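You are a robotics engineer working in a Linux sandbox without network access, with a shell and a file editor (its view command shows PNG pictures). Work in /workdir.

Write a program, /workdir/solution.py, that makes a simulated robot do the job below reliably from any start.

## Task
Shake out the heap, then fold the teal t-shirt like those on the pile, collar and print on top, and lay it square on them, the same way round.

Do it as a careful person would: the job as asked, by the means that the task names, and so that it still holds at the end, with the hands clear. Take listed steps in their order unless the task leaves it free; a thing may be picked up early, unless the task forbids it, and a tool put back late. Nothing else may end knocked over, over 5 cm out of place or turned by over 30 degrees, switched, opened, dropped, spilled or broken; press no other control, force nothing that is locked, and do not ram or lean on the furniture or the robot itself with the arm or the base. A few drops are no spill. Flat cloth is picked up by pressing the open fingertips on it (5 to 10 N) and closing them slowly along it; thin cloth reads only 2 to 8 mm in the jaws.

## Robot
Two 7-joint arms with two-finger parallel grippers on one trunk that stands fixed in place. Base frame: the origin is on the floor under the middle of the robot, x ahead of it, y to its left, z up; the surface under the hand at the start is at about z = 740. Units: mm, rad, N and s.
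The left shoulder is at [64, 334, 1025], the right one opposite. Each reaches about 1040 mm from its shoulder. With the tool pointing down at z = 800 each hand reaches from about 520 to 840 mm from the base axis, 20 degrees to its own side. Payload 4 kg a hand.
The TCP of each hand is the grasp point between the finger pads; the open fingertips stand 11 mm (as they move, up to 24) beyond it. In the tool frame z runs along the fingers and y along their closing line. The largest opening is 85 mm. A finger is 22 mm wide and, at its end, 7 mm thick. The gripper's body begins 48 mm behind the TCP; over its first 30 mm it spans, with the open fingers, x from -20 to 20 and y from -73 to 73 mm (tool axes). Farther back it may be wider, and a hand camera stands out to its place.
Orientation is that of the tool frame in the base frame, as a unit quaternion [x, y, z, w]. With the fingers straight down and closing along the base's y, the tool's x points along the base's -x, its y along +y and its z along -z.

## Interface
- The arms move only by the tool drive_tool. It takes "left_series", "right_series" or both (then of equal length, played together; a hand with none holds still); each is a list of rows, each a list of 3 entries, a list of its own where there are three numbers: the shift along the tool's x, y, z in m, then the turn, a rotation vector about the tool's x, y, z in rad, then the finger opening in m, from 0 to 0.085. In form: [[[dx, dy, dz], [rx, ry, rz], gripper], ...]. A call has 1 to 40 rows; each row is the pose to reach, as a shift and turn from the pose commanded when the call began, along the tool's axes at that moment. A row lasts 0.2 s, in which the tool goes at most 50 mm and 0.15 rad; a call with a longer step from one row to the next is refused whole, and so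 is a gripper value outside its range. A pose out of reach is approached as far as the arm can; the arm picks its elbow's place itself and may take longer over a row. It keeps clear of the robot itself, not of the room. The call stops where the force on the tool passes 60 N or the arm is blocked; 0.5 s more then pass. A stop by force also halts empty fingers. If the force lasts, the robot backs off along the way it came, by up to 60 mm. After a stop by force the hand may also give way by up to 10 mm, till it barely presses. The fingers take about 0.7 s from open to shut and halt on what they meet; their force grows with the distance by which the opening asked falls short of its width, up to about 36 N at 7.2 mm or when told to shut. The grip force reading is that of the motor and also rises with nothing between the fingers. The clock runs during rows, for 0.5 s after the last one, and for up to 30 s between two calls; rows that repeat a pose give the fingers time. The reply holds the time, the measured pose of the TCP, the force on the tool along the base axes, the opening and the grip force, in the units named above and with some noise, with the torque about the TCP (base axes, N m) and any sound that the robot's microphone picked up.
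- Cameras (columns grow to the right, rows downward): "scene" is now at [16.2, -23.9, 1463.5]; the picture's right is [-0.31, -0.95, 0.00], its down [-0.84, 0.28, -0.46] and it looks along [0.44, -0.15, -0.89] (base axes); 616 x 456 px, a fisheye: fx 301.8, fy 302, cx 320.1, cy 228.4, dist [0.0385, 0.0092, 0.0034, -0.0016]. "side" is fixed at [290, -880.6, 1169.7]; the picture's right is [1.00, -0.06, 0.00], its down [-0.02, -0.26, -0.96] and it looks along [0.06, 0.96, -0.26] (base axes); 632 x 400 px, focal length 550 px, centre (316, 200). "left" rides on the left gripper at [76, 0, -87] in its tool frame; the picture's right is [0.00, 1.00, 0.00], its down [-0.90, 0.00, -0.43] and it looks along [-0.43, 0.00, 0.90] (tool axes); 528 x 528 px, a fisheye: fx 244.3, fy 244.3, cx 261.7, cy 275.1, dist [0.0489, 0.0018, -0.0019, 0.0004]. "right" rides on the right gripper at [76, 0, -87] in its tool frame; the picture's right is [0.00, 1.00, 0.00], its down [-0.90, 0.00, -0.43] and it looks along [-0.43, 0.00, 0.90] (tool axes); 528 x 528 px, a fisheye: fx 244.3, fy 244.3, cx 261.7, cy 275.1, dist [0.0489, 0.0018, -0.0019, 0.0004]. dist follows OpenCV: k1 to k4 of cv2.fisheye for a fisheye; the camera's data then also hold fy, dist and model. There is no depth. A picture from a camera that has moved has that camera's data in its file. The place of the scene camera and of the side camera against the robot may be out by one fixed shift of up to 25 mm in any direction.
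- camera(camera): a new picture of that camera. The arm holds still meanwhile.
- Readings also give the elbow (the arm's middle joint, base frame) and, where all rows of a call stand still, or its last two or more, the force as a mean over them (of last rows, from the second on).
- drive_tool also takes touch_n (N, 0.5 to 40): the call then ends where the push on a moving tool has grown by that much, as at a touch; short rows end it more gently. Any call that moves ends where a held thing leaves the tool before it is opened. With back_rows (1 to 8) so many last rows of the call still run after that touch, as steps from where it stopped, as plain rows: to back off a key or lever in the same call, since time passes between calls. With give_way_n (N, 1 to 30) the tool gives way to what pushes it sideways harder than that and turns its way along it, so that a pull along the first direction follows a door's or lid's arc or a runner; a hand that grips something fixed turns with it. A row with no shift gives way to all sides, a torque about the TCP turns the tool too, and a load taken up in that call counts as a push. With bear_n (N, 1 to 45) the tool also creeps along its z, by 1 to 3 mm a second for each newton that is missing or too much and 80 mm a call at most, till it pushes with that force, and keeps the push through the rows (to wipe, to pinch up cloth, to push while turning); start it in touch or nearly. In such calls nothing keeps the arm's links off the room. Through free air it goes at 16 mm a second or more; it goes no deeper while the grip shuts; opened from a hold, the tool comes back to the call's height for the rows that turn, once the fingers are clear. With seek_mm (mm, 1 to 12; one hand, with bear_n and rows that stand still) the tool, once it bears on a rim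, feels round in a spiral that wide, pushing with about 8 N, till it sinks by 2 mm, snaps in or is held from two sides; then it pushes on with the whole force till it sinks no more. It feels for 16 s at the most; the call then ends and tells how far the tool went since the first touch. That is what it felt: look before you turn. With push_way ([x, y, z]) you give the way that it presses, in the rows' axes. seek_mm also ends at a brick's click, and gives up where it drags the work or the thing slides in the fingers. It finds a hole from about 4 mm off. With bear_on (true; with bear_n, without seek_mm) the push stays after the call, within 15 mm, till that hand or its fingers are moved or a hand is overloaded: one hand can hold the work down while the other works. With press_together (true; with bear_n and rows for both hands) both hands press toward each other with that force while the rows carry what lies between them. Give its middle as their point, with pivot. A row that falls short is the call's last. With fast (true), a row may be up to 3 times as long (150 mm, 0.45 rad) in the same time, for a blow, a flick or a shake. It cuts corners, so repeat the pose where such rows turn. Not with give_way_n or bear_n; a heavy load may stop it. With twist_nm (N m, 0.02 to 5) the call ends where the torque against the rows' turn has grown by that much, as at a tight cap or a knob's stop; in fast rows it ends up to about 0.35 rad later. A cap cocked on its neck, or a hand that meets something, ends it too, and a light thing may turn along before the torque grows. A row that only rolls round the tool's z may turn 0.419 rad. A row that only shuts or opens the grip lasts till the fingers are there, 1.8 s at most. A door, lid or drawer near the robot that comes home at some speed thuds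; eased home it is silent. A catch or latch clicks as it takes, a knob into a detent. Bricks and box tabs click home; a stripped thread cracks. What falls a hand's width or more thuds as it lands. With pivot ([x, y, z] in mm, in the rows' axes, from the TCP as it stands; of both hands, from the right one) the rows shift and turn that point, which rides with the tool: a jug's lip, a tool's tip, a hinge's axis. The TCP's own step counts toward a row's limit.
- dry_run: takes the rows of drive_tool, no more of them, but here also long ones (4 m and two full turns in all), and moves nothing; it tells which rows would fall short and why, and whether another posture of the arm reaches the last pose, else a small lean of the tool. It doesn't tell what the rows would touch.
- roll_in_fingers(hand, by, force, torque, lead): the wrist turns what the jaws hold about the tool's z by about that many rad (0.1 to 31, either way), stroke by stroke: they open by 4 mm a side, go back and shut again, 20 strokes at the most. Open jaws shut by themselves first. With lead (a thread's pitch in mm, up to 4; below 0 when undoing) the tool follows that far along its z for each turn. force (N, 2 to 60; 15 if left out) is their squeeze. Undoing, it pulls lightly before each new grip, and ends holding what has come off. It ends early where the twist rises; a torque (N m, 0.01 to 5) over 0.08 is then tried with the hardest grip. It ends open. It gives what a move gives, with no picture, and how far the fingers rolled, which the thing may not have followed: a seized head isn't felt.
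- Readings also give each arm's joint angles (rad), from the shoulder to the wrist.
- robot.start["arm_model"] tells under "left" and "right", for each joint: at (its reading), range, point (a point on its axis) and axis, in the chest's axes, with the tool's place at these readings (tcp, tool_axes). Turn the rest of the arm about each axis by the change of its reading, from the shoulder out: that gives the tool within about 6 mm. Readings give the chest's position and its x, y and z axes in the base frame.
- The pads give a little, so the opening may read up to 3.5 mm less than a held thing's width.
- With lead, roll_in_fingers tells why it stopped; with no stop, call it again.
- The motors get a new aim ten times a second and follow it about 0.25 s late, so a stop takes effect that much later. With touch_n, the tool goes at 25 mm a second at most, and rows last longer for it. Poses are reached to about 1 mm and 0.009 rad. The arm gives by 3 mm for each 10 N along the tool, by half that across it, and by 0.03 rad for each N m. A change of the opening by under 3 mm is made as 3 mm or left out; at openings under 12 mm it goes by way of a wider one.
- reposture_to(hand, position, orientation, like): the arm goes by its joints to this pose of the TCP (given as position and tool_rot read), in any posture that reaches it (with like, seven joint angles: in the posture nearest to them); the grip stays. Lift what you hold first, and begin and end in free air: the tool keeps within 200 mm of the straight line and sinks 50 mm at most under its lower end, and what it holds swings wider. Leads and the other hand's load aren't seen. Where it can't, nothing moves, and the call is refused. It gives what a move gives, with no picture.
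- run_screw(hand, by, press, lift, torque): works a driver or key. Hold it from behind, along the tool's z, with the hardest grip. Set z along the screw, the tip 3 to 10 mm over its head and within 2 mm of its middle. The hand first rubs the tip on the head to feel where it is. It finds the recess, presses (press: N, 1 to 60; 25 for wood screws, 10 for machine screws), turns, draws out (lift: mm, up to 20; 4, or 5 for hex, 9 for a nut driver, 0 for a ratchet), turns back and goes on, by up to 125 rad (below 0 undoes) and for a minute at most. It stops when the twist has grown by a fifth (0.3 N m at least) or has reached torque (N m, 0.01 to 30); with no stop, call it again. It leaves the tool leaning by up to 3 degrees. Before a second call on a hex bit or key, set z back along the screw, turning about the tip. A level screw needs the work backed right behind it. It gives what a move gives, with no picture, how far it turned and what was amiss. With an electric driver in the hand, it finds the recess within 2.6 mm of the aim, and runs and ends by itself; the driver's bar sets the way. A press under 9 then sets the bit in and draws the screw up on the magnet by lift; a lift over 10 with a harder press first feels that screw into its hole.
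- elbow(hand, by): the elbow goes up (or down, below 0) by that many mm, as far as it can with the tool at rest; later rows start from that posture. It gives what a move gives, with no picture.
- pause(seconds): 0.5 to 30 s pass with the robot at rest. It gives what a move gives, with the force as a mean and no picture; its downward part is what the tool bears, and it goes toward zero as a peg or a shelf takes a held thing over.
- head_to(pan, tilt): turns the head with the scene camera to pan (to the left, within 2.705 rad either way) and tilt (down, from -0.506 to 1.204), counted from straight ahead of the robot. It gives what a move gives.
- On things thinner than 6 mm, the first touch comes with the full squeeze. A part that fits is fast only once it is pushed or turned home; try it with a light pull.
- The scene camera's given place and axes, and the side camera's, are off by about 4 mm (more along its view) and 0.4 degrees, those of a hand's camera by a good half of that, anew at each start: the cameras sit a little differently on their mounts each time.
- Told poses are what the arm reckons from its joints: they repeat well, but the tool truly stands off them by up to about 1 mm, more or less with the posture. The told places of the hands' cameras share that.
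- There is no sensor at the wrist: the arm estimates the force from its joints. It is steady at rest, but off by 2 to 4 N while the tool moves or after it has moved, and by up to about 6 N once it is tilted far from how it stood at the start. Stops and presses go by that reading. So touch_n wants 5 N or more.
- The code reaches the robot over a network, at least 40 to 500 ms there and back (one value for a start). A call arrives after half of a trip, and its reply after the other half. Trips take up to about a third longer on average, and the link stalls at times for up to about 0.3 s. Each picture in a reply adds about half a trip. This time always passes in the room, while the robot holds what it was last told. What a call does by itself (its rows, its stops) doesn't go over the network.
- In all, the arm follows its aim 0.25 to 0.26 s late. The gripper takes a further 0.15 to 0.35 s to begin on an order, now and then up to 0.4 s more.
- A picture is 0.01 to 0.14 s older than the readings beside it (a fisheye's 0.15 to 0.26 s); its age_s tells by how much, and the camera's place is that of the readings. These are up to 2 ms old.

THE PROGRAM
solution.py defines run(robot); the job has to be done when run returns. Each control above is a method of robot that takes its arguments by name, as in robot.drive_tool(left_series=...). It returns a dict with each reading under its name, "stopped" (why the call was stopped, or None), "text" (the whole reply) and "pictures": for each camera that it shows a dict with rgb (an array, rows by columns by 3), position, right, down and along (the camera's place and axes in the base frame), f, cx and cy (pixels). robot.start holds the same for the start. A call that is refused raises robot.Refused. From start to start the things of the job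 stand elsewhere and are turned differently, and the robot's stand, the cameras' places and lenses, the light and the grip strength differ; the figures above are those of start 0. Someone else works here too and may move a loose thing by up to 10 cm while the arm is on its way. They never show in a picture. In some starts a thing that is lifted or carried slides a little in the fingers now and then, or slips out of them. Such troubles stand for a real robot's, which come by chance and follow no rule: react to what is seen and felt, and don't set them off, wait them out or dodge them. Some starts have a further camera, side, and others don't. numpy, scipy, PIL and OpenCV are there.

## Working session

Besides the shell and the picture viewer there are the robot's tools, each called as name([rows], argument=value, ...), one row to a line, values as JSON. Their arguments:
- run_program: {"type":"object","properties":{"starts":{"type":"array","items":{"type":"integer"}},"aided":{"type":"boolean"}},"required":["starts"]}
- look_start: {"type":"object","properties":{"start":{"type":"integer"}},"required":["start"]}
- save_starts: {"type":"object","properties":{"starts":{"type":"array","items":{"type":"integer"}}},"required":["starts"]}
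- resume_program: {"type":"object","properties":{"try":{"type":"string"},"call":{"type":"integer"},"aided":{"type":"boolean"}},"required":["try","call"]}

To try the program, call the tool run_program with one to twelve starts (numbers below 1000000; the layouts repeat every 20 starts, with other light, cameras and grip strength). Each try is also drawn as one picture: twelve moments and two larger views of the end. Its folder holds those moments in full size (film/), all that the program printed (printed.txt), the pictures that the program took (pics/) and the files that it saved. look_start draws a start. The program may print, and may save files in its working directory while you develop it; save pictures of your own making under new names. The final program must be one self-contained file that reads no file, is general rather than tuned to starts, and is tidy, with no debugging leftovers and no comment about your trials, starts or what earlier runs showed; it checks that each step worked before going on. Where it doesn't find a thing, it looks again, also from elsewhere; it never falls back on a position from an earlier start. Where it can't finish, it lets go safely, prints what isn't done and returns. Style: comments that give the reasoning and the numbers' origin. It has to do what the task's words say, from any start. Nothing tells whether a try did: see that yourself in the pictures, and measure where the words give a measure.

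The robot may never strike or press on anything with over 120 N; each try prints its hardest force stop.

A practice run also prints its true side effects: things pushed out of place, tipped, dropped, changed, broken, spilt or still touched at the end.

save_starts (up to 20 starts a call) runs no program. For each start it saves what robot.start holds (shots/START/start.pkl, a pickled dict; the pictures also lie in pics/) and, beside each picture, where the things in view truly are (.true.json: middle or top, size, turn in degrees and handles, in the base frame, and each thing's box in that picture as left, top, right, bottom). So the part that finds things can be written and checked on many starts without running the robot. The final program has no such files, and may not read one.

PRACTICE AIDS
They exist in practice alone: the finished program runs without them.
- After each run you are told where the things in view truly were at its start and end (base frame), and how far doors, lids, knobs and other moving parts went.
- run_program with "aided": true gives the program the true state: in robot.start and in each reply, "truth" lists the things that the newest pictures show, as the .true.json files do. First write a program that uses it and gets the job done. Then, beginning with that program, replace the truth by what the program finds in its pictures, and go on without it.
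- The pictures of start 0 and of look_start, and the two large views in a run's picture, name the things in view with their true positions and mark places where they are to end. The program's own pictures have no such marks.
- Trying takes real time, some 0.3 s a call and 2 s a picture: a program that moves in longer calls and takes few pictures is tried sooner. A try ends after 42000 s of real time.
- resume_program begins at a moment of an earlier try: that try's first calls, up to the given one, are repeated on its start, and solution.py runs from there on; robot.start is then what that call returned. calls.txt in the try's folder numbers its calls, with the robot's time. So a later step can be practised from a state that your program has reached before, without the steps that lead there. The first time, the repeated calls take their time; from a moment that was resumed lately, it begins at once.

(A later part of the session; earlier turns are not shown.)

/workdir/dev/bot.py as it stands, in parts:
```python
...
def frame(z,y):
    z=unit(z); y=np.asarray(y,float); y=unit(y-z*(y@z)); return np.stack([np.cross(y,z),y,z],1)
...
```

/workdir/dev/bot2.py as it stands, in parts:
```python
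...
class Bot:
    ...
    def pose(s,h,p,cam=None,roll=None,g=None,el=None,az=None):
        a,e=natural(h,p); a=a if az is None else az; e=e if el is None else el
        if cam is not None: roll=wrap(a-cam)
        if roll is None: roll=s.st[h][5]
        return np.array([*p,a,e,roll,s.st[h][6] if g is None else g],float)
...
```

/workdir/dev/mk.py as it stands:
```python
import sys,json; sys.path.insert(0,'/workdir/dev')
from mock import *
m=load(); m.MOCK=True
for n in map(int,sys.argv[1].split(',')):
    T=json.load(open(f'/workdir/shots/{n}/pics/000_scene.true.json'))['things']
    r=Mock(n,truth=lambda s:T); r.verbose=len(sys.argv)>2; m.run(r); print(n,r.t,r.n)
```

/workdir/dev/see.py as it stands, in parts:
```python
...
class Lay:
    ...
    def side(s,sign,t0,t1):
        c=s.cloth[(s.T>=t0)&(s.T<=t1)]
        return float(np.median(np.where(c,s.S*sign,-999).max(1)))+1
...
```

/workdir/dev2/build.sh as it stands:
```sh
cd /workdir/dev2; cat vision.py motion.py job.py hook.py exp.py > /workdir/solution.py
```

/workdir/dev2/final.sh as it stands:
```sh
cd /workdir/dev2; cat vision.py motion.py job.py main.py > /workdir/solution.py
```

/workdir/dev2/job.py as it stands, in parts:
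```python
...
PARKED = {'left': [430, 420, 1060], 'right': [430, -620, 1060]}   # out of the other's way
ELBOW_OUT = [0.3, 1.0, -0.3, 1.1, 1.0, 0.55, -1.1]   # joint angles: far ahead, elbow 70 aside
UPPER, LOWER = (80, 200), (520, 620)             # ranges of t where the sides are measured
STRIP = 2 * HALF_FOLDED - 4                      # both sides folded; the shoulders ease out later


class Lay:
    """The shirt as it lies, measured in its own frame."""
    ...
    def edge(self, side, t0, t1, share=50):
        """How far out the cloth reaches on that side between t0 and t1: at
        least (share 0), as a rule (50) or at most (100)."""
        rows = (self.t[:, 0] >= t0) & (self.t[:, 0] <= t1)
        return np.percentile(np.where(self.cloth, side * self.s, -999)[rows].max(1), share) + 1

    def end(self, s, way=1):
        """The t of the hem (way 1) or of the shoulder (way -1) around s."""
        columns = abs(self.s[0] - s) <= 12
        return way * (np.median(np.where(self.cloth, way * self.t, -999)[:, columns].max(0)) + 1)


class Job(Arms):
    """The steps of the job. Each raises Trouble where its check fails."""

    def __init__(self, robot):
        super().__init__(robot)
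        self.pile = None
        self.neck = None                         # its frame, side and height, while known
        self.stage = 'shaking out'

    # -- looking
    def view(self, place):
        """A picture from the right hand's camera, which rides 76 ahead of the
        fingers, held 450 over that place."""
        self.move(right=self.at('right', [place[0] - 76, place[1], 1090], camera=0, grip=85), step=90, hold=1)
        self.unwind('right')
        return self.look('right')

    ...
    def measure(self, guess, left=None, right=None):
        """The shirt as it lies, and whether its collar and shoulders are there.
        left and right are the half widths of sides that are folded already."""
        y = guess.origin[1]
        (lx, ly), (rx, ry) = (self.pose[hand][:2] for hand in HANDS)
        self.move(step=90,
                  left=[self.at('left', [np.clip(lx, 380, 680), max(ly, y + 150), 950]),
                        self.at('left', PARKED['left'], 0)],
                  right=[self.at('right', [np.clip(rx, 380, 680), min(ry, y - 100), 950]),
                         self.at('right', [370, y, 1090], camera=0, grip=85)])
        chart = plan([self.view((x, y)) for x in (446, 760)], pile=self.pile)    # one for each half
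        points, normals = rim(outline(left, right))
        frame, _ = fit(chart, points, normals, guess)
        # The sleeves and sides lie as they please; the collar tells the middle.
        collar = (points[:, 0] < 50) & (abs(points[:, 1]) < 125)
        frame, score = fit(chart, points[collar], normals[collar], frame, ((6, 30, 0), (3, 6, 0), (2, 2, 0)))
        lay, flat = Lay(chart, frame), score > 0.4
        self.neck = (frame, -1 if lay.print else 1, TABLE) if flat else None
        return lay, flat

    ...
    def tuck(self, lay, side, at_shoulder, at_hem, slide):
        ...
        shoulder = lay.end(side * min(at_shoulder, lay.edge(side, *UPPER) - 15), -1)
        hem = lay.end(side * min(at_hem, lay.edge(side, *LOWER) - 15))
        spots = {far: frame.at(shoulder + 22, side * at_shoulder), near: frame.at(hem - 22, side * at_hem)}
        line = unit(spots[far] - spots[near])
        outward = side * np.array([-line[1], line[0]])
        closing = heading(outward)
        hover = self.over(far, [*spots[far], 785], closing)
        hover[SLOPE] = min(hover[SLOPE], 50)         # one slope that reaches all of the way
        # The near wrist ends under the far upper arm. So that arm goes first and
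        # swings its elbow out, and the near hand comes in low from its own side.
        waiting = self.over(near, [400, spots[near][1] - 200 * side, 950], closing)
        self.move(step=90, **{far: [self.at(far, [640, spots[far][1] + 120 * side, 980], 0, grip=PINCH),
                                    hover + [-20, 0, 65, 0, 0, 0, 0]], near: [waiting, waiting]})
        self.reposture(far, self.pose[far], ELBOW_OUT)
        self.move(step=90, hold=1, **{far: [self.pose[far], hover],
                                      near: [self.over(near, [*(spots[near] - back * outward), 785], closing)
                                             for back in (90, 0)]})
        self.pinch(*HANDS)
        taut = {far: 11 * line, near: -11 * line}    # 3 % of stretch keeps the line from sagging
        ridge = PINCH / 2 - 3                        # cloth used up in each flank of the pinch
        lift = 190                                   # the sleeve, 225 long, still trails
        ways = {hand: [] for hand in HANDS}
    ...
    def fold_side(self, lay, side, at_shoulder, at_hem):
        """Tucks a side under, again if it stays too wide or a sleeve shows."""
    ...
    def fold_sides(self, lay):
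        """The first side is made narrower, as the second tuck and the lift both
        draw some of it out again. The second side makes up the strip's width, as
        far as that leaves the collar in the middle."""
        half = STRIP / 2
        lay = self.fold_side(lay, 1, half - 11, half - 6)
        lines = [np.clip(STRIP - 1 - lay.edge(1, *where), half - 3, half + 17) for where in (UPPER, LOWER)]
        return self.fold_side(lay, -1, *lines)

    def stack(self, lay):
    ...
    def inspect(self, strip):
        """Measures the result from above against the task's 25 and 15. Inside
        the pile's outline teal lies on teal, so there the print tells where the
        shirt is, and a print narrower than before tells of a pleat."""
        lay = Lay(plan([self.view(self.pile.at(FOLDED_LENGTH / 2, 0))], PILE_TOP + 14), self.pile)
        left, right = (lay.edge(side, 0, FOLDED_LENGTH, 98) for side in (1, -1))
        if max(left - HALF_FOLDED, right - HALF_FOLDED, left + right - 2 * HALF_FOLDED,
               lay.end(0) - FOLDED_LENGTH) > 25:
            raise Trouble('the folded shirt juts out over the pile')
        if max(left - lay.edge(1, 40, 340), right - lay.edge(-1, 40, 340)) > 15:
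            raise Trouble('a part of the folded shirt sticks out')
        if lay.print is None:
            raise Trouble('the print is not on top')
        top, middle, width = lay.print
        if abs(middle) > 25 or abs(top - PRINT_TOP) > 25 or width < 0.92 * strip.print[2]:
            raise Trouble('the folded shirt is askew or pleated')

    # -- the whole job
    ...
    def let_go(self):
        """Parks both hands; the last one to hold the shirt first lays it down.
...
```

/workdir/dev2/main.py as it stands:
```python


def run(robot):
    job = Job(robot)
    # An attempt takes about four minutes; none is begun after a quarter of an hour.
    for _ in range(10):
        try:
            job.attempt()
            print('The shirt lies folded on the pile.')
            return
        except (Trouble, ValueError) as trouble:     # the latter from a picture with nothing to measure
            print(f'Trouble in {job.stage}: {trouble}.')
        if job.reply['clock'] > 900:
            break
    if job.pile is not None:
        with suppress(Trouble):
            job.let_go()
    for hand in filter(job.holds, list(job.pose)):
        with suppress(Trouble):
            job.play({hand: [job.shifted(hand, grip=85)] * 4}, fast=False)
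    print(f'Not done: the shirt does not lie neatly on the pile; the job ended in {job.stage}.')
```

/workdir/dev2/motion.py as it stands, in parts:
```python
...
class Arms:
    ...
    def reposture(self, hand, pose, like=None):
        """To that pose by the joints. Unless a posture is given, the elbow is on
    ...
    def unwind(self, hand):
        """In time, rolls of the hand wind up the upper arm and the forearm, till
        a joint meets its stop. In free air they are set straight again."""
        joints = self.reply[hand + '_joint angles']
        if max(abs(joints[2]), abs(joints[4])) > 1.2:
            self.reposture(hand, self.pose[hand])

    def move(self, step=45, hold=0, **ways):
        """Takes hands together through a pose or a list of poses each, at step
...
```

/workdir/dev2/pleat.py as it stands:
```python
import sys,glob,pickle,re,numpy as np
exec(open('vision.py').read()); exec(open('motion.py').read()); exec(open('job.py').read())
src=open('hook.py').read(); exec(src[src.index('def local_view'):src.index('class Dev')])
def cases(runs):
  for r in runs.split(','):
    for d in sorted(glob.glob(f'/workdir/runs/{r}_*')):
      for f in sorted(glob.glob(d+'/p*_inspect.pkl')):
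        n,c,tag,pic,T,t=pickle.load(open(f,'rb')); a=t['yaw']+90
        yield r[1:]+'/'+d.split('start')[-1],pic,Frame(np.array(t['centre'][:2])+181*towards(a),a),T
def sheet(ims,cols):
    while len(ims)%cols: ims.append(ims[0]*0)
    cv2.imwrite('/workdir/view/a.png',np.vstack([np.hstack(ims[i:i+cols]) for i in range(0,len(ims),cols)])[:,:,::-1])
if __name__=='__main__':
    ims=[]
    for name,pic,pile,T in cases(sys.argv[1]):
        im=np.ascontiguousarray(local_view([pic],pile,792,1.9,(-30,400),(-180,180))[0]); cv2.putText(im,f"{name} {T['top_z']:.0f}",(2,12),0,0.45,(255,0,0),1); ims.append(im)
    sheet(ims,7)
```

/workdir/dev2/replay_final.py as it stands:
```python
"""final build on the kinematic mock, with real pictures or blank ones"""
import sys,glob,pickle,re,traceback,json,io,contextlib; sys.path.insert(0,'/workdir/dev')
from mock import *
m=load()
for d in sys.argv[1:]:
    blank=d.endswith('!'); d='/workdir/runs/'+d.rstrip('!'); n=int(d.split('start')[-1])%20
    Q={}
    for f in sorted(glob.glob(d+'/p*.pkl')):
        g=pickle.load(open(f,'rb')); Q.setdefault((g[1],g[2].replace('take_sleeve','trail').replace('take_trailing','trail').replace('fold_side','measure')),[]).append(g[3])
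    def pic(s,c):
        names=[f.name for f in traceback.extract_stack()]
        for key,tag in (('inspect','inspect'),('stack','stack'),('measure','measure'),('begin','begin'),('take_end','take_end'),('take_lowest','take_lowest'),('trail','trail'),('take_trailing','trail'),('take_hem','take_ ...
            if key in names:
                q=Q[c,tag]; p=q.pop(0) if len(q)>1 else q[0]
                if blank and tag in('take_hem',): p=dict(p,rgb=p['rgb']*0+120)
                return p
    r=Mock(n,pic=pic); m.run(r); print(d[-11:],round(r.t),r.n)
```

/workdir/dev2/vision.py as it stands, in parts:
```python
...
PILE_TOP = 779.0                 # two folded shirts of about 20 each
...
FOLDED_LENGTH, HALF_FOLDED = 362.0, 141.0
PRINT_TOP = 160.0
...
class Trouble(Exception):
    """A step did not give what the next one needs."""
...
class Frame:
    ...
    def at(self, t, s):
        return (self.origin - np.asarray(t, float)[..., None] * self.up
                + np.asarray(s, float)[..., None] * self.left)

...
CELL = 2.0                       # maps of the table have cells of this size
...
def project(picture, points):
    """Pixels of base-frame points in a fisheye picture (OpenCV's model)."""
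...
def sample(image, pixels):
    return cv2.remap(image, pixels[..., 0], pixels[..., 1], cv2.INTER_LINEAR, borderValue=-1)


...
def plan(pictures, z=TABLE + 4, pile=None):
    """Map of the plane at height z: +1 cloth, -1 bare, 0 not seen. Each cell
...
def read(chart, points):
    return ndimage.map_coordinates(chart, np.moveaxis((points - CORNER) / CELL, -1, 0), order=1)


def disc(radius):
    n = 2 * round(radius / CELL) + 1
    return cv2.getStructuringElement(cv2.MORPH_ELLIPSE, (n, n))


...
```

```bash
cd /workdir/dev2; mkdir -p old21; cp vision.py motion.py job.py main.py old21/; python3 - <<'EOF'
def sub(path, pairs):
    s=open(path).read()
    for a,b in pairs:
        assert s.count(a)==1,(path,a,s.count(a))
        s=s.replace(a,b)
    open(path,'w').write(s)
sub('job.py',[
("ELBOW_OUT = [0.3, 1.0, -0.3, 1.1, 1.0, 0.55, -1.1]   # joint angles: far ahead, elbow 70 aside\n",
 "REACHING = [0.4, 1.0, 0.0, 1.1, 0.6, 0.5, -0.9]  # joint angles: hand far ahead, elbow on top\n"),
("STRIP = 2 * HALF_FOLDED - 4                      # both sides folded; the shoulders ease out later\n",
 "STRIP = 2 * HALF_FOLDED - 4                      # width with both sides folded\n"),
("""        # The near wrist ends under the far upper arm. So that arm goes first and
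        # swings its elbow out, and the near hand comes in low from its own side.
""","""        # The near wrist ends under the far upper arm. So that arm goes first and
        # turns its elbow up, and the near hand comes in low from its own side.
"""),
("self.reposture(far, self.pose[far], ELBOW_OUT)","self.reposture(far, self.pose[far], REACHING)"),
("""        self.move(step=90,
                  left=[self.at('left', [np.clip(lx, 380, 680), max(ly, y + 150), 950]),
                        self.at('left', PARKED['left'], 0)],
                  right=[self.at('right', [np.clip(rx, 380, 680), min(ry, y - 100), 950]),
                         self.at('right', [370, y, 1090], camera=0, grip=85)])
""","""        try:
            self.move(step=90,
                      left=[self.at('left', [np.clip(lx, 380, 680), max(ly, y + 150), 950]),
                            self.at('left', PARKED['left'], 0)],
                      right=[self.at('right', [np.clip(rx, 380, 680), min(ry, y - 100), 950]),
                             self.at('right', [370, y, 1090], camera=0, grip=85)])
            self.unwind('left')
        except Trouble:
            # A straight wrist may bend the wrong way from there, and meet its
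            # stop. That does the shirt no harm, so the arms are just set straight.
            self.let_go()
"""),
("""        draw some of it out again. The second side makes up the strip's width, as
        far as that leaves the collar in the middle.\"\"\"
""","""        draw some of it out again. The second side makes up the strip's width, as
        far as that leaves the collar in the middle. The shoulders are left a
        little narrow, as they ease out while they hang.\"\"\"
"""),
("""        lines = [np.clip(STRIP - 1 - lay.edge(1, *where), half - 3, half + 17) for where in (UPPER, LOWER)]
        return self.fold_side(lay, -1, *lines)
""","""        upper, lower = (np.clip(STRIP - 1 - lay.edge(1, *where), half - 3, half + 17)
                        for where in (UPPER, LOWER))
        return self.fold_side(lay, -1, upper - 6, lower)
"""),
("""        lay = Lay(plan([self.view(self.pile.at(FOLDED_LENGTH / 2, 0))], PILE_TOP + 14), self.pile)
""","""        picture, height = self.view(self.pile.at(FOLDED_LENGTH / 2, 0)), PILE_TOP + 14
        lay = Lay(plan([picture], height), self.pile)
"""),
("""        if abs(middle) > 25 or abs(top - PRINT_TOP) > 25 or width < 0.92 * strip.print[2]:
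            raise Trouble('the folded shirt is askew or pleated')
""","""        if abs(middle) > 25 or abs(top - PRINT_TOP) > 25:
            raise Trouble('the folded shirt lies askew')
        if width < 0.92 * strip.print[2] or lay.pleats(picture, height) > 150:      # 30 long by 5 wide
            raise Trouble('the folded shirt is not smooth')
"""),
("""        return way * (np.median(np.where(self.cloth, way * self.t, -999)[:, columns].max(0)) + 1)
""",'''        return way * (np.median(np.where(self.cloth, way * self.t, -999)[:, columns].max(0)) + 1)

    def pleats(self, picture, z):
        """The area in mm2 of lengthwise pleats above the print. Their flanks shade
        by over 1.5 % a mm, several times as much as the knit's ribs. The shirt's
        rounded edge and the two ends of the neck band do too, and are left out."""
        pixels = project(picture, np.dstack([self.frame.at(self.t, self.s), np.full(self.t.shape, z)]))
        brightness = sample(np.log1p(picture['rgb'][..., 1].astype(np.float32)), pixels)
        shading = abs(ndimage.gaussian_filter(brightness, (3, 1.5), order=(0, 1))) / CELL
        above, aside = self.print[0] - self.t, abs(self.s - self.print[1])
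        plain = ((cv2.erode(self.cloth.astype(np.uint8), disc(16)) > 0) & (above > 22)
                 & ~((above > 85) & (aside > 35) & (aside < 100)))
        return (shading[plain] > max(0.015, 5 * np.median(shading[plain]))).sum() * CELL ** 2
'''),
])
sub('main.py',[("none is begun after a quarter of an hour","none is begun after twenty"),("> 900","> 1200")])
EOF
cat > pleat3.py <<'EOF'
import sys; R=sys.argv[1]; sys.argv=sys.argv[:1]; __name__='x'
exec(open('pleat.py').read())
med=np.median; M=[]
out=[]
for name,pic,pile,T in cases(R):
    lay=Lay(plan([pic],793),pile)
    np.median=lambda a:(M.append(med(a)),med(a))[1]; v=lay.pleats(pic,793); np.median=med
    out.append((int(v),name,round(float(M[-1])*100,2)))
print(sorted(out)[::-1][:16]); print('medians',min(o[2] for o in out),max(o[2] for o in out))
EOF
python3 pleat3.py 012,014,017,018,019
```

```text
[(1300, '18/111', 0.31), (680, '14/60', 0.3), (640, '14/63', 0.21), (584, '14/71', 0.32), (276, '14/72', 0.25), (200, '14/76', 0.29), (176, '14/73', 0.23), (48, '17/82', 0.26), (0, '19/131', 0.23), (0, '19/131', 0.21), (0, '19/125', 0.23), (0, '19/123', 0.22), (0, '19/120', 0.22), (0, '19/119', 0.22), (0, '19/118', 0.18), (0, '19/117', 0.25)]
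medians 0.18 0.32
```

```bash
cd /workdir/dev2; sh build.sh; for sc in nominal redo facedown fail3 fail12; do python3 mk.py 11,12 $sc 2>&1 | cut -c1-160 | tail -3; done; sh final.sh; python3 replay_final.py 017_start80 017_start91 017_start83! 2>&1 | cut -c1-160 | tail -18; cp /workdir/solution.py final23.py; grep -n "^def run" /workdir/solution.py
```

```text
== layout 12 nominal
done at attempt 1
12 204 99 checks 15
trouble laying on the pile forced
done at attempt 2
12 443 212 checks 35
trouble shaking out the shirt lies face down
done at attempt 2
12 351 170 checks 30
['drive', 'attempt', 'let_go', 'in_turn'] call 25: err 14 dq 0.63 clear [324. 184.] [ 0.8  0.9  0.3  0.6 -0.3  1.4 -3. ] [ 0.2  0.1 -0.   0.6 -0.   0.6  0. ]
done at attempt 2
12 261 124 checks 18
trouble folding injected in fold_side/tuck/pinch
done at attempt 2
12 373 178 checks 27
The shirt lies folded on the pile.
017_start80 210 101
['attempt', 'stack', 'carry'] call 96: err 0 dq 0.84 clear [121. 138.] [ 0.7  1.4 -0.9  1.  -0.1  0.3  1.3] [-1.2  0.6 -0.1  1.9 -0.   0.8 -0.7]
The shirt lies folded on the pile.
017_start91 209 101
Trouble in shaking out: the shirt is not in view.
Trouble in shaking out: the shirt is not in view.
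Trouble in shaking out: the shirt is not in view.
Trouble in shaking out: the shirt is not in view.
Trouble in shaking out: the shirt is not in view.
Trouble in shaking out: the shirt is not in view.
Trouble in shaking out: the shirt is not in view.
Trouble in shaking out: the shirt is not in view.
Trouble in shaking out: the shirt is not in view.
Trouble in shaking out: the shirt is not in view.
Not done: the shirt does not lie neatly on the pile; the job ended in shaking out.
017_start83 876 447
1078:def run(robot):
```

run_program(starts=[212,213,214,215,216,217,218,219,221,224,228,231])

```text
start 212: the program ran to its end; ended at 259 s after 100 calls; force stops 0; side effects: none; picture: runs/023_start212/film.png
truly, at the start (base frame, mm): teal t-shirt middle [393.0, -157.0, 784.0], its own corners (two of the hem, then the upper outer ends) [[487.0, -149.0, 744.0], [383.0, -176.0, 742.0], [474.0, -32.0, 752.0], [462.0, -217.0, 741.0]], the middle of its top edge [284.0, -126.0, 745.0], 12% lying open; folded teal t-shirt middle [419.0, -476.0, 769.0], turned -93.0 degrees; folded teal t-shirt middle [433.0, -478.0, 749.0], turned -94.0 degrees
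truly, at the end (base frame, mm): teal t-shirt middle [397.0, -471.0, 795.0], its own corners (two of the hem, then the upper outer ends) [[522.0, -425.0, 788.0], [510.0, -546.0, 790.0], [487.0, -455.0, 803.0], [491.0, -489.0, 787.0]], the middle of its top edge [586.0, -479.0, 781.0], 29% lying open; folded teal t-shirt middle [419.0, -476.0, 769.0], turned -93.0 degrees; folded teal t-shirt middle [433.0, -478.0, 749.0], turned -94.0 degrees
truly, parts that move: light switch rocker turns from -7 (shut) to 7 (open) degrees: 7 at the start, 7 to 7 on the way, 7 at the end; second light switch rocker turns from -7 (shut) to 7 (open) degrees: 7 at the start, 7 to 7 on the way, 7 at the end; door lever turns from 0 (shut) to 40 (open) degrees: -0 at the start, -0 to -0 on the way, -0 at the end
The shirt lies folded on the pile.

start 213: the program ran to its end; ended at 231 s after 100 calls; force stops 0; side effects: none; picture: runs/023_start213/film.png
truly, at the start (base frame, mm): teal t-shirt middle [393.0, -157.0, 784.0], its own corners (two of the hem, then the upper outer ends) [[487.0, -149.0, 744.0], [383.0, -176.0, 742.0], [474.0, -32.0, 752.0], [462.0, -217.0, 741.0]], the middle of its top edge [284.0, -126.0, 745.0], 12% lying open; folded teal t-shirt middle [420.0, -507.0, 769.0], turned -82.0 degrees; folded teal t-shirt middle [431.0, -495.0, 749.0], turned -83.0 degrees
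truly, at the end (base frame, mm): teal t-shirt middle [402.0, -511.0, 794.0], its own corners (two of the hem, then the upper outer ends) [[525.0, -397.0, 786.0], [522.0, -570.0, 795.0], [494.0, -486.0, 795.0], [491.0, -516.0, 786.0]], the middle of its top edge [590.0, -498.0, 781.0], 30% lying open; folded teal t-shirt middle [420.0, -507.0, 769.0], turned -82.0 degrees; folded teal t-shirt middle [431.0, -495.0, 749.0], turned -83.0 degrees
truly, parts that move: light switch rocker turns from -7 (shut) to 7 (open) degrees: 7 at the start, 7 to 7 on the way, 7 at the end; second light switch rocker turns from -7 (shut) to 7 (open) degrees: 7 at the start, 7 to 7 on the way, 7 at the end; door lever turns from 0 (shut) to 40 (open) degrees: -0 at the start, -0 to -0 on the way, -0 at the end
The shirt lies folded on the pile.

start 214: the program ran to its end; ended at 242 s after 100 calls; force stops 0; side effects: none; picture: runs/023_start214/film.png
truly, at the start (base frame, mm): teal t-shirt middle [393.0, -157.0, 784.0], its own corners (two of the hem, then the upper outer ends) [[487.0, -149.0, 744.0], [383.0, -176.0, 742.0], [474.0, -32.0, 752.0], [462.0, -217.0, 741.0]], the middle of its top edge [284.0, -126.0, 745.0], 12% lying open; folded teal t-shirt middle [441.0, -590.0, 769.0], turned -85.0 degrees; folded teal t-shirt middle [454.0, -582.0, 749.0], turned -86.0 degrees
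truly, at the end (base frame, mm): teal t-shirt middle [423.0, -593.0, 795.0], its own corners (two of the hem, then the upper outer ends) [[536.0, -523.0, 794.0], [542.0, -640.0, 797.0], [521.0, -591.0, 811.0], [525.0, -573.0, 790.0]], the middle of its top edge [608.0, -585.0, 781.0], 29% lying open; folded teal t-shirt middle [441.0, -590.0, 769.0], turned -85.0 degrees; folded teal t-shirt middle [454.0, -582.0, 749.0], turned -86.0 degrees
truly, parts that move: door lever turns from 0 (shut) to 40 (open) degrees: -0 at the start, -0 to -0 on the way, -0 at the end; light switch rocker turns from -7 (shut) to 7 (open) degrees: 7 at the start, 7 to 7 on the way, 7 at the end; second light switch rocker turns from -7 (shut) to 7 (open) degrees: 7 at the start, 7 to 7 on the way, 7 at the end
The shirt lies folded on the pile.

start 215: the program ran to its end; ended at 540 s after 216 calls; force stops 0; side effects: none; picture: runs/023_start215/film.png
truly, at the start (base frame, mm): teal t-shirt middle [393.0, -157.0, 784.0], its own corners (two of the hem, then the upper outer ends) [[487.0, -149.0, 744.0], [383.0, -176.0, 742.0], [474.0, -32.0, 752.0], [462.0, -217.0, 741.0]], the middle of its top edge [284.0, -126.0, 745.0], 12% lying open; folded teal t-shirt middle [403.0, -558.0, 769.0], turned -91.0 degrees; folded teal t-shirt middle [417.0, -558.0, 749.0], turned -92.0 degrees
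truly, at the end (base frame, mm): teal t-shirt middle [379.0, -556.0, 794.0], its own corners (two of the hem, then the upper outer ends) [[485.0, -515.0, 785.0], [475.0, -624.0, 797.0], [482.0, -565.0, 802.0], [481.0, -553.0, 789.0]], the middle of its top edge [569.0, -568.0, 781.0], 30% lying open; folded teal t-shirt middle [403.0, -558.0, 769.0], turned -91.0 degrees; folded teal t-shirt middle [417.0, -558.0, 749.0], turned -92.0 degrees
truly, parts that move: door lever turns from 0 (shut) to 40 (open) degrees: -0 at the start, -0 to -0 on the way, -0 at the end; light switch rocker turns from -7 (shut) to 7 (open) degrees: 7 at the start, 7 to 7 on the way, 7 at the end; second light switch rocker turns from -7 (shut) to 7 (open) degrees: 7 at the start, 7 to 7 on the way, 7 at the end
Trouble in laying on the pile: the folded shirt juts out over the pile.
The shirt lies folded on the pile.

start 216: the program ran to its end; ended at 249 s after 100 calls; force stops 0; side effects: none; picture: runs/023_start216/film.png
truly, at the start (base frame, mm): teal t-shirt middle [393.0, -157.0, 784.0], its own corners (two of the hem, then the upper outer ends) [[487.0, -149.0, 744.0], [383.0, -176.0, 742.0], [474.0, -32.0, 752.0], [462.0, -217.0, 741.0]], the middle of its top edge [284.0, -126.0, 745.0], 12% lying open; folded teal t-shirt middle [428.0, -560.0, 769.0], turned -83.0 degrees; folded teal t-shirt middle [439.0, -548.0, 749.0], turned -84.0 degrees
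truly, at the end (base frame, mm): teal t-shirt middle [406.0, -569.0, 794.0], its own corners (two of the hem, then the upper outer ends) [[497.0, -500.0, 799.0], [525.0, -640.0, 788.0], [505.0, -568.0, 805.0], [515.0, -536.0, 803.0]], the middle of its top edge [590.0, -565.0, 781.0], 30% lying open; folded teal t-shirt middle [427.0, -560.0, 769.0], turned -83.0 degrees; folded teal t-shirt middle [439.0, -548.0, 749.0], turned -84.0 degrees
truly, parts that move: light switch rocker turns from -7 (shut) to 7 (open) degrees: 7 at the start, 7 to 7 on the way, 7 at the end; second light switch rocker turns from -7 (shut) to 7 (open) degrees: 7 at the start, 7 to 7 on the way, 7 at the end; door lever turns from 0 (shut) to 40 (open) degrees: -0 at the start, -0 to -0 on the way, -0 at the end
The shirt lies folded on the pile.

start 217: the program ran to its end; ended at 233 s after 100 calls; force stops 0; side effects: none; picture: runs/023_start217/film.png
truly, at the start (base frame, mm): teal t-shirt middle [377.0, -112.0, 784.0], its own corners (two of the hem, then the upper outer ends) [[283.0, -120.0, 744.0], [387.0, -94.0, 742.0], [297.0, -238.0, 752.0], [308.0, -53.0, 741.0]], the middle of its top edge [486.0, -144.0, 745.0], 12% lying open; folded teal t-shirt middle [412.0, -510.0, 769.0], turned -85.0 degrees; folded teal t-shirt middle [424.0, -502.0, 749.0], turned -87.0 degrees
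truly, at the end (base frame, mm): teal t-shirt middle [390.0, -512.0, 795.0], its own corners (two of the hem, then the upper outer ends) [[507.0, -426.0, 795.0], [494.0, -553.0, 796.0], [483.0, -483.0, 798.0], [491.0, -490.0, 786.0]], the middle of its top edge [580.0, -509.0, 781.0], 29% lying open; folded teal t-shirt middle [412.0, -510.0, 769.0], turned -85.0 degrees; folded teal t-shirt middle [424.0, -502.0, 749.0], turned -87.0 degrees
truly, parts that move: second light switch rocker turns from -7 (shut) to 7 (open) degrees: 7 at the start, 7 to 7 on the way, 7 at the end; light switch rocker turns from -7 (shut) to 7 (open) degrees: 7 at the start, 7 to 7 on the way, 7 at the end; door lever turns from 0 (shut) to 40 (open) degrees: -0 at the start, -0 to -0 on the way, -0 at the end
The shirt lies folded on the pile.

start 218: the program ran to its end; ended at 275 s after 101 calls; force stops 0; side effects: none; picture: runs/023_start218/film.png
truly, at the start (base frame, mm): teal t-shirt middle [393.0, -157.0, 784.0], its own corners (two of the hem, then the upper outer ends) [[487.0, -149.0, 744.0], [383.0, -176.0, 742.0], [474.0, -32.0, 752.0], [462.0, -217.0, 741.0]], the middle of its top edge [284.0, -126.0, 745.0], 12% lying open; folded teal t-shirt middle [410.0, -636.0, 769.0], turned -83.0 degrees; folded teal t-shirt middle [422.0, -625.0, 749.0], turned -84.0 degrees
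truly, at the end (base frame, mm): teal t-shirt middle [392.0, -636.0, 795.0], its own corners (two of the hem, then the upper outer ends) [[523.0, -562.0, 789.0], [515.0, -684.0, 782.0], [497.0, -671.0, 808.0], [482.0, -620.0, 790.0]], the middle of its top edge [576.0, -609.0, 781.0], 29% lying open; folded teal t-shirt middle [410.0, -636.0, 769.0], turned -83.0 degrees; folded teal t-shirt middle [422.0, -625.0, 749.0], turned -84.0 degrees
truly, parts that move: light switch rocker turns from -7 (shut) to 7 (open) degrees: 7 at the start, 7 to 7 on the way, 7 at the end; second light switch rocker turns from -7 (shut) to 7 (open) degrees: 7 at the start, 7 to 7 on the way, 7 at the end; door lever turns from 0 (shut) to 40 (open) degrees: -0 at the start, -0 to -0 on the way, -0 at the end
The shirt lies folded on the pile.

start 219: the program ran to its end; ended at 231 s after 100 calls; force stops 0; side effects: none; picture: runs/023_start219/film.png
truly, at the start (base frame, mm): teal t-shirt middle [393.0, -157.0, 784.0], its own corners (two of the hem, then the upper outer ends) [[487.0, -149.0, 744.0], [383.0, -176.0, 742.0], [474.0, -32.0, 752.0], [462.0, -217.0, 741.0]], the middle of its top edge [284.0, -126.0, 745.0], 12% lying open; folded teal t-shirt middle [420.0, -560.0, 769.0], turned -99.0 degrees; folded teal t-shirt middle [433.0, -563.0, 749.0], turned -101.0 degrees
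truly, at the end (base frame, mm): teal t-shirt middle [395.0, -559.0, 793.0], its own corners (two of the hem, then the upper outer ends) [[543.0, -522.0, 784.0], [485.0, -674.0, 794.0], [485.0, -575.0, 799.0], [485.0, -592.0, 791.0]], the middle of its top edge [577.0, -602.0, 781.0], 30% lying open; folded teal t-shirt middle [420.0, -560.0, 769.0], turned -99.0 degrees; folded teal t-shirt middle [433.0, -563.0, 749.0], turned -101.0 degrees
truly, parts that move: door lever turns from 0 (shut) to 40 (open) degrees: -0 at the start, -0 to -0 on the way, -0 at the end; light switch rocker turns from -7 (shut) to 7 (open) degrees: 7 at the start, 7 to 7 on the way, 7 at the end; second light switch rocker turns from -7 (shut) to 7 (open) degrees: 7 at the start, 7 to 7 on the way, 7 at the end
The shirt lies folded on the pile.

start 221: the program ran to its end; ended at 245 s after 100 calls; force stops 0; side effects: none; picture: runs/023_start221/film.png
truly, at the start (base frame, mm): teal t-shirt middle [393.0, -157.0, 784.0], its own corners (two of the hem, then the upper outer ends) [[487.0, -149.0, 744.0], [383.0, -176.0, 742.0], [474.0, -32.0, 752.0], [462.0, -217.0, 741.0]], the middle of its top edge [284.0, -126.0, 745.0], 12% lying open; folded teal t-shirt middle [416.0, -560.0, 769.0], turned -91.0 degrees; folded teal t-shirt middle [430.0, -560.0, 749.0], turned -92.0 degrees
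truly, at the end (base frame, mm): teal t-shirt middle [389.0, -563.0, 794.0], its own corners (two of the hem, then the upper outer ends) [[518.0, -509.0, 800.0], [494.0, -626.0, 787.0], [488.0, -559.0, 788.0], [470.0, -564.0, 785.0]], the middle of its top edge [573.0, -555.0, 781.0], 28% lying open; folded teal t-shirt middle [416.0, -560.0, 769.0], turned -91.0 degrees; folded teal t-shirt middle [430.0, -560.0, 749.0], turned -92.0 degrees
truly, parts that move: light switch rocker turns from -7 (shut) to 7 (open) degrees: 7 at the start, 7 to 7 on the way, 7 at the end; second light switch rocker turns from -7 (shut) to 7 (open) degrees: 7 at the start, 7 to 7 on the way, 7 at the end; door lever turns from 0 (shut) to 40 (open) degrees: -0 at the start, -0 to -0 on the way, -0 at the end
The shirt lies folded on the pile.

start 224: the program ran to its end; ended at 234 s after 100 calls; force stops 0; side effects: none; picture: runs/023_start224/film.png
truly, at the start (base frame, mm): teal t-shirt middle [393.0, -157.0, 784.0], its own corners (two of the hem, then the upper outer ends) [[487.0, -149.0, 744.0], [383.0, -176.0, 742.0], [474.0, -32.0, 752.0], [462.0, -217.0, 741.0]], the middle of its top edge [284.0, -126.0, 745.0], 12% lying open; folded teal t-shirt middle [435.0, -561.0, 769.0], turned -100.0 degrees; folded teal t-shirt middle [448.0, -563.0, 749.0], turned -101.0 degrees
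truly, at the end (base frame, mm): teal t-shirt middle [415.0, -555.0, 792.0], its own corners (two of the hem, then the upper outer ends) [[559.0, -532.0, 785.0], [514.0, -669.0, 789.0], [500.0, -596.0, 801.0], [525.0, -559.0, 788.0]], the middle of its top edge [599.0, -586.0, 781.0], 30% lying open; folded teal t-shirt middle [435.0, -561.0, 769.0], turned -100.0 degrees; folded teal t-shirt middle [448.0, -563.0, 749.0], turned -101.0 degrees
truly, parts that move: door lever turns from 0 (shut) to 40 (open) degrees: -0 at the start, -0 to -0 on the way, -0 at the end; light switch rocker turns from -7 (shut) to 7 (open) degrees: 7 at the start, 7 to 7 on the way, 7 at the end; second light switch rocker turns from -7 (shut) to 7 (open) degrees: 7 at the start, 7 to 7 on the way, 7 at the end
The shirt lies folded on the pile.

start 228: the program ran to its end; ended at 233 s after 100 calls; force stops 0; side effects: none; picture: runs/023_start228/film.png
truly, at the start (base frame, mm): teal t-shirt middle [377.0, -112.0, 784.0], its own corners (two of the hem, then the upper outer ends) [[283.0, -120.0, 744.0], [387.0, -94.0, 742.0], [297.0, -238.0, 752.0], [308.0, -53.0, 741.0]], the middle of its top edge [486.0, -144.0, 745.0], 12% lying open; folded teal t-shirt middle [432.0, -518.0, 769.0], turned -91.0 degrees; folded teal t-shirt middle [447.0, -518.0, 749.0], turned -92.0 degrees
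truly, at the end (base frame, mm): teal t-shirt middle [408.0, -521.0, 794.0], its own corners (two of the hem, then the upper outer ends) [[542.0, -475.0, 785.0], [516.0, -589.0, 785.0], [503.0, -509.0, 800.0], [497.0, -518.0, 791.0]], the middle of its top edge [595.0, -523.0, 781.0], 29% lying open; folded teal t-shirt middle [432.0, -518.0, 769.0], turned -91.0 degrees; folded teal t-shirt middle [447.0, -518.0, 749.0], turned -92.0 degrees
truly, parts that move: second light switch rocker turns from -7 (shut) to 7 (open) degrees: 7 at the start, 7 to 7 on the way, 7 at the end; light switch rocker turns from -7 (shut) to 7 (open) degrees: 7 at the start, 7 to 7 on the way, 7 at the end; door lever turns from 0 (shut) to 40 (open) degrees: -0 at the start, -0 to -0 on the way, -0 at the end
The shirt lies folded on the pile.

start 231: the program ran to its end; ended at 237 s after 100 calls; force stops 0; side effects: none; picture: runs/023_start231/film.png
truly, at the start (base frame, mm): teal t-shirt middle [393.0, -157.0, 784.0], its own corners (two of the hem, then the upper outer ends) [[487.0, -149.0, 744.0], [383.0, -176.0, 742.0], [474.0, -32.0, 752.0], [462.0, -217.0, 741.0]], the middle of its top edge [284.0, -126.0, 745.0], 12% lying open; folded teal t-shirt middle [439.0, -627.0, 769.0], turned -105.0 degrees; folded teal t-shirt middle [450.0, -624.0, 749.0], turned -107.0 degrees
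truly, at the end (base frame, mm): teal t-shirt middle [419.0, -617.0, 795.0], its own corners (two of the hem, then the upper outer ends) [[557.0, -598.0, 781.0], [506.0, -731.0, 803.0], [505.0, -658.0, 798.0], [518.0, -641.0, 799.0]], the middle of its top edge [594.0, -661.0, 781.0], 29% lying open; folded teal t-shirt middle [439.0, -627.0, 769.0], turned -105.0 degrees; folded teal t-shirt middle [450.0, -624.0, 749.0], turned -107.0 degrees
truly, parts that move: door lever turns from 0 (shut) to 40 (open) degrees: -0 at the start, -0 to -0 on the way, -0 at the end; light switch rocker turns from -7 (shut) to 7 (open) degrees: 7 at the start, 7 to 7 on the way, 7 at the end; second light switch rocker turns from -7 (shut) to 7 (open) degrees: 7 at the start, 7 to 7 on the way, 7 at the end
The shirt lies folded on the pile.
```

```bash
cd /workdir/dev2; cmp /workdir/solution.py final23.py && cmp /workdir/solution.py ../runs/023_start231/solution.py && echo same; python3 fin.py 023; cp /workdir/view/a.png /workdir/view/fin23.png; python3 stages.py 023; cat ../runs/023_start21[58]/printed.txt
```

```text
same
212 L [147. 149. 139. 131. 134.] R [137. 139. 140. 137. 135.] max 151.0 141.0 crease [357. 365. 359.] neck [ 3. 13. -1.] print [150.  -1. 178.]
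213 L [143. 139. 135. 131. 129.] R [147. 147. 141. 135. 137.] max 143.0 147.0 crease [351. 361. 359.] neck [ 3. 11.  5.] print [144.  -8. 172.]
214 L [145. 145. 133. 125. 123.] R [143. 145. 143. 141. 139.] max 147.0 145.0 crease [353. 361. 359.] neck [ 1.  9. -3.] print [140. -12. 176.]
215 L [145. 143. 139. 139. 135.] R [141. 137. 131. 131. 129.] max 145.0 141.0 crease [369. 373. 367.] neck [ 3. 21.  7.] print [144.   2. 176.]
216 L [145. 143. 139. 135. 131.] R [157. 157. 149. 145. 139.] max 147.0 159.0 crease [357. 365. 367.] neck [ 9. 15.  7.] print [146. -15. 178.]
217 L [145. 143. 137. 131. 135.] R [141. 139. 129. 129. 127.] max 147.0 141.76 crease [357. 367. 361.] neck [ 7. 13.  5.] print [150.  -6. 176.]
218 L [149. 145. 141. 133. 130.] R [139. 139. 139. 141. 138.] max 149.0 141.76 crease [359. 361. 357.] neck [-1. 11. -1.] print [146.   1. 179.]
219 L [141. 141. 137. 135. 134.] R [149. 147. 145. 135. 131.] max 143.0 151.0 crease [361. 371. 377.] neck [11. 21. 15.] print [152.  -4. 168.]
221 L [141. 141. 137. 129. 133.] R [131. 141. 135. 129. 129.] max 141.0 141.0 crease [359. 369. 369.] neck [13. 23.  5.] print [156.  -1. 170.]
224 L [149. 149. 141. 135. 129.] R [145. 147. 139. 137. 132.] max 149.0 147.0 crease [357. 363. 367.] neck [-5. 15.  5.] print [144.   3. 170.]
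228 L [139. 135. 131. 131. 129.] R [145. 143. 143. 137. 137.] max 139.0 147.0 crease [359. 365. 363.] neck [ 5. 21.  7.] print [150.  -5. 178.]
231 L [151. 147. 145. 142. 131.] R [137. 135. 131. 127. 125.] max 151.0 137.0 crease [361. 367. 365.] neck [ 7. 21.  9.] print [146.   8. 180.]
212  A [ 930. -100.] 2 sc 0.84 B L[125. 123. 125.] C L[131. 131. 135.] R[145. 141. 153.] | final [147. 137.] flare 8
213  A [915. -77.] 1 sc 0.86 B L[129. 133. 129.] C L[133. 133. 141.] R[127. 137. 159.] | final [143. 147.] flare 30
214  A [ 926. -153.] -2 sc 0.70 B L[131. 131. 131.] C L[133. 143. 151.] R[133. 131. 135.] | final [145. 143.] flare 22
215  A [ 900. -163.] -3 sc 0.57 B L[123. 125. 119.] C L[127. 127. 129.] R[151. 147. 151.] | final [145. 141.] flare 8
216  A [ 918. -128.] 0 sc 0.66 B L[135. 135. 127.] C L[149. 153. 151.] R[125. 127. 135.] | final [145. 157.] flare 28
217  A [ 904. -100.] -0 sc 0.19 B L[133. 133. 131.] C L[133. 129. 131.] R[131. 141. 151.] | final [145. 139.] flare 20
218  A [ 918. -100.] 2 sc 0.75 B L[129. 127. 129.] C L[129. 141. 153.] R[135. 131. 137.] | final [149. 139.] flare 24
219  A [907. -93.] 1 sc 0.82 B L[133. 131. 135.] C L[135. 135. 135.] R[133. 141. 157.] | final [141. 149.] flare 22
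221  A [ 911. -101.] 1 sc 0.78 B L[133. 133. 131.] C L[135. 133. 131.] R[133. 137. 145.] | final [139. 131.] flare 2
224  A [ 923. -123.] -0 sc 0.77 B L[127. 125. 127.] C L[127. 131. 133.] R[145. 143. 147.] | final [149. 145.] flare 22
228  A [912. -98.] 2 sc 0.84 B L[129. 129. 125.] C L[133. 131. 133.] R[143. 139. 151.] | final [139. 145.] flare 8
231  A [ 926. -160.] -2 sc 0.73 B L[133. 133. 135.] C L[137. 133. 137.] R[129. 137. 153.] | final [151. 135.] flare 20
Trouble in laying on the pile: the folded shirt juts out over the pile.
The shirt lies folded on the pile.
The shirt lies folded on the pile.
```

View /workdir/view/fin23.png

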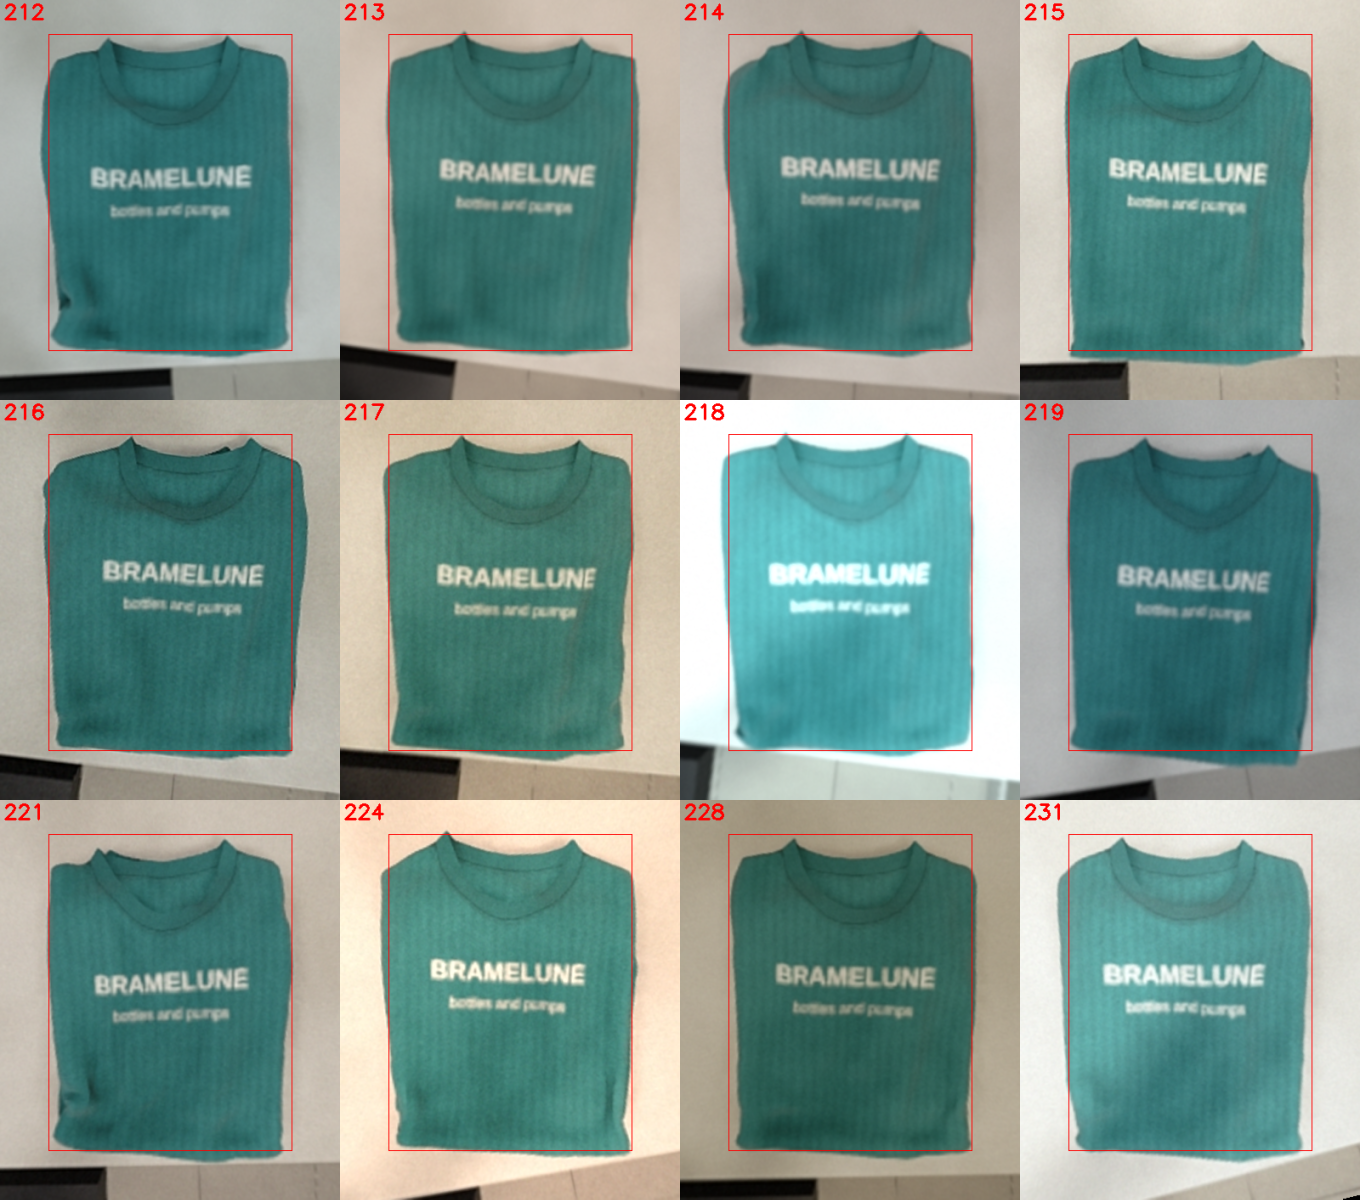

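```bash
cd /workdir; cmp solution.py dev2/final23.py && echo same; wc solution.py; grep -nE "open\(|imwrite|np\.save|pickle|truth|np\.load|imread" solution.py; echo ---; ls runs/023_start215; cat runs/023_start215/printed.txt; echo ---; for d in runs/023_start*; do echo $d; cat $d/printed.txt | tail -n 3; done
```

```text
same
 1096  7181 56185 solution.py
---
calls.txt
film
film.png
pics
printed.txt
solution.py
Trouble in laying on the pile: the folded shirt juts out over the pile.
The shirt lies folded on the pile.
---
runs/023_start212
The shirt lies folded on the pile.
runs/023_start213
The shirt lies folded on the pile.
runs/023_start214
The shirt lies folded on the pile.
runs/023_start215
Trouble in laying on the pile: the folded shirt juts out over the pile.
The shirt lies folded on the pile.
runs/023_start216
The shirt lies folded on the pile.
runs/023_start217
The shirt lies folded on the pile.
runs/023_start218
The shirt lies folded on the pile.
runs/023_start219
The shirt lies folded on the pile.
runs/023_start221
The shirt lies folded on the pile.
runs/023_start224
The shirt lies folded on the pile.
runs/023_start228
The shirt lies folded on the pile.
runs/023_start231
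The shirt lies folded on the pile.
```

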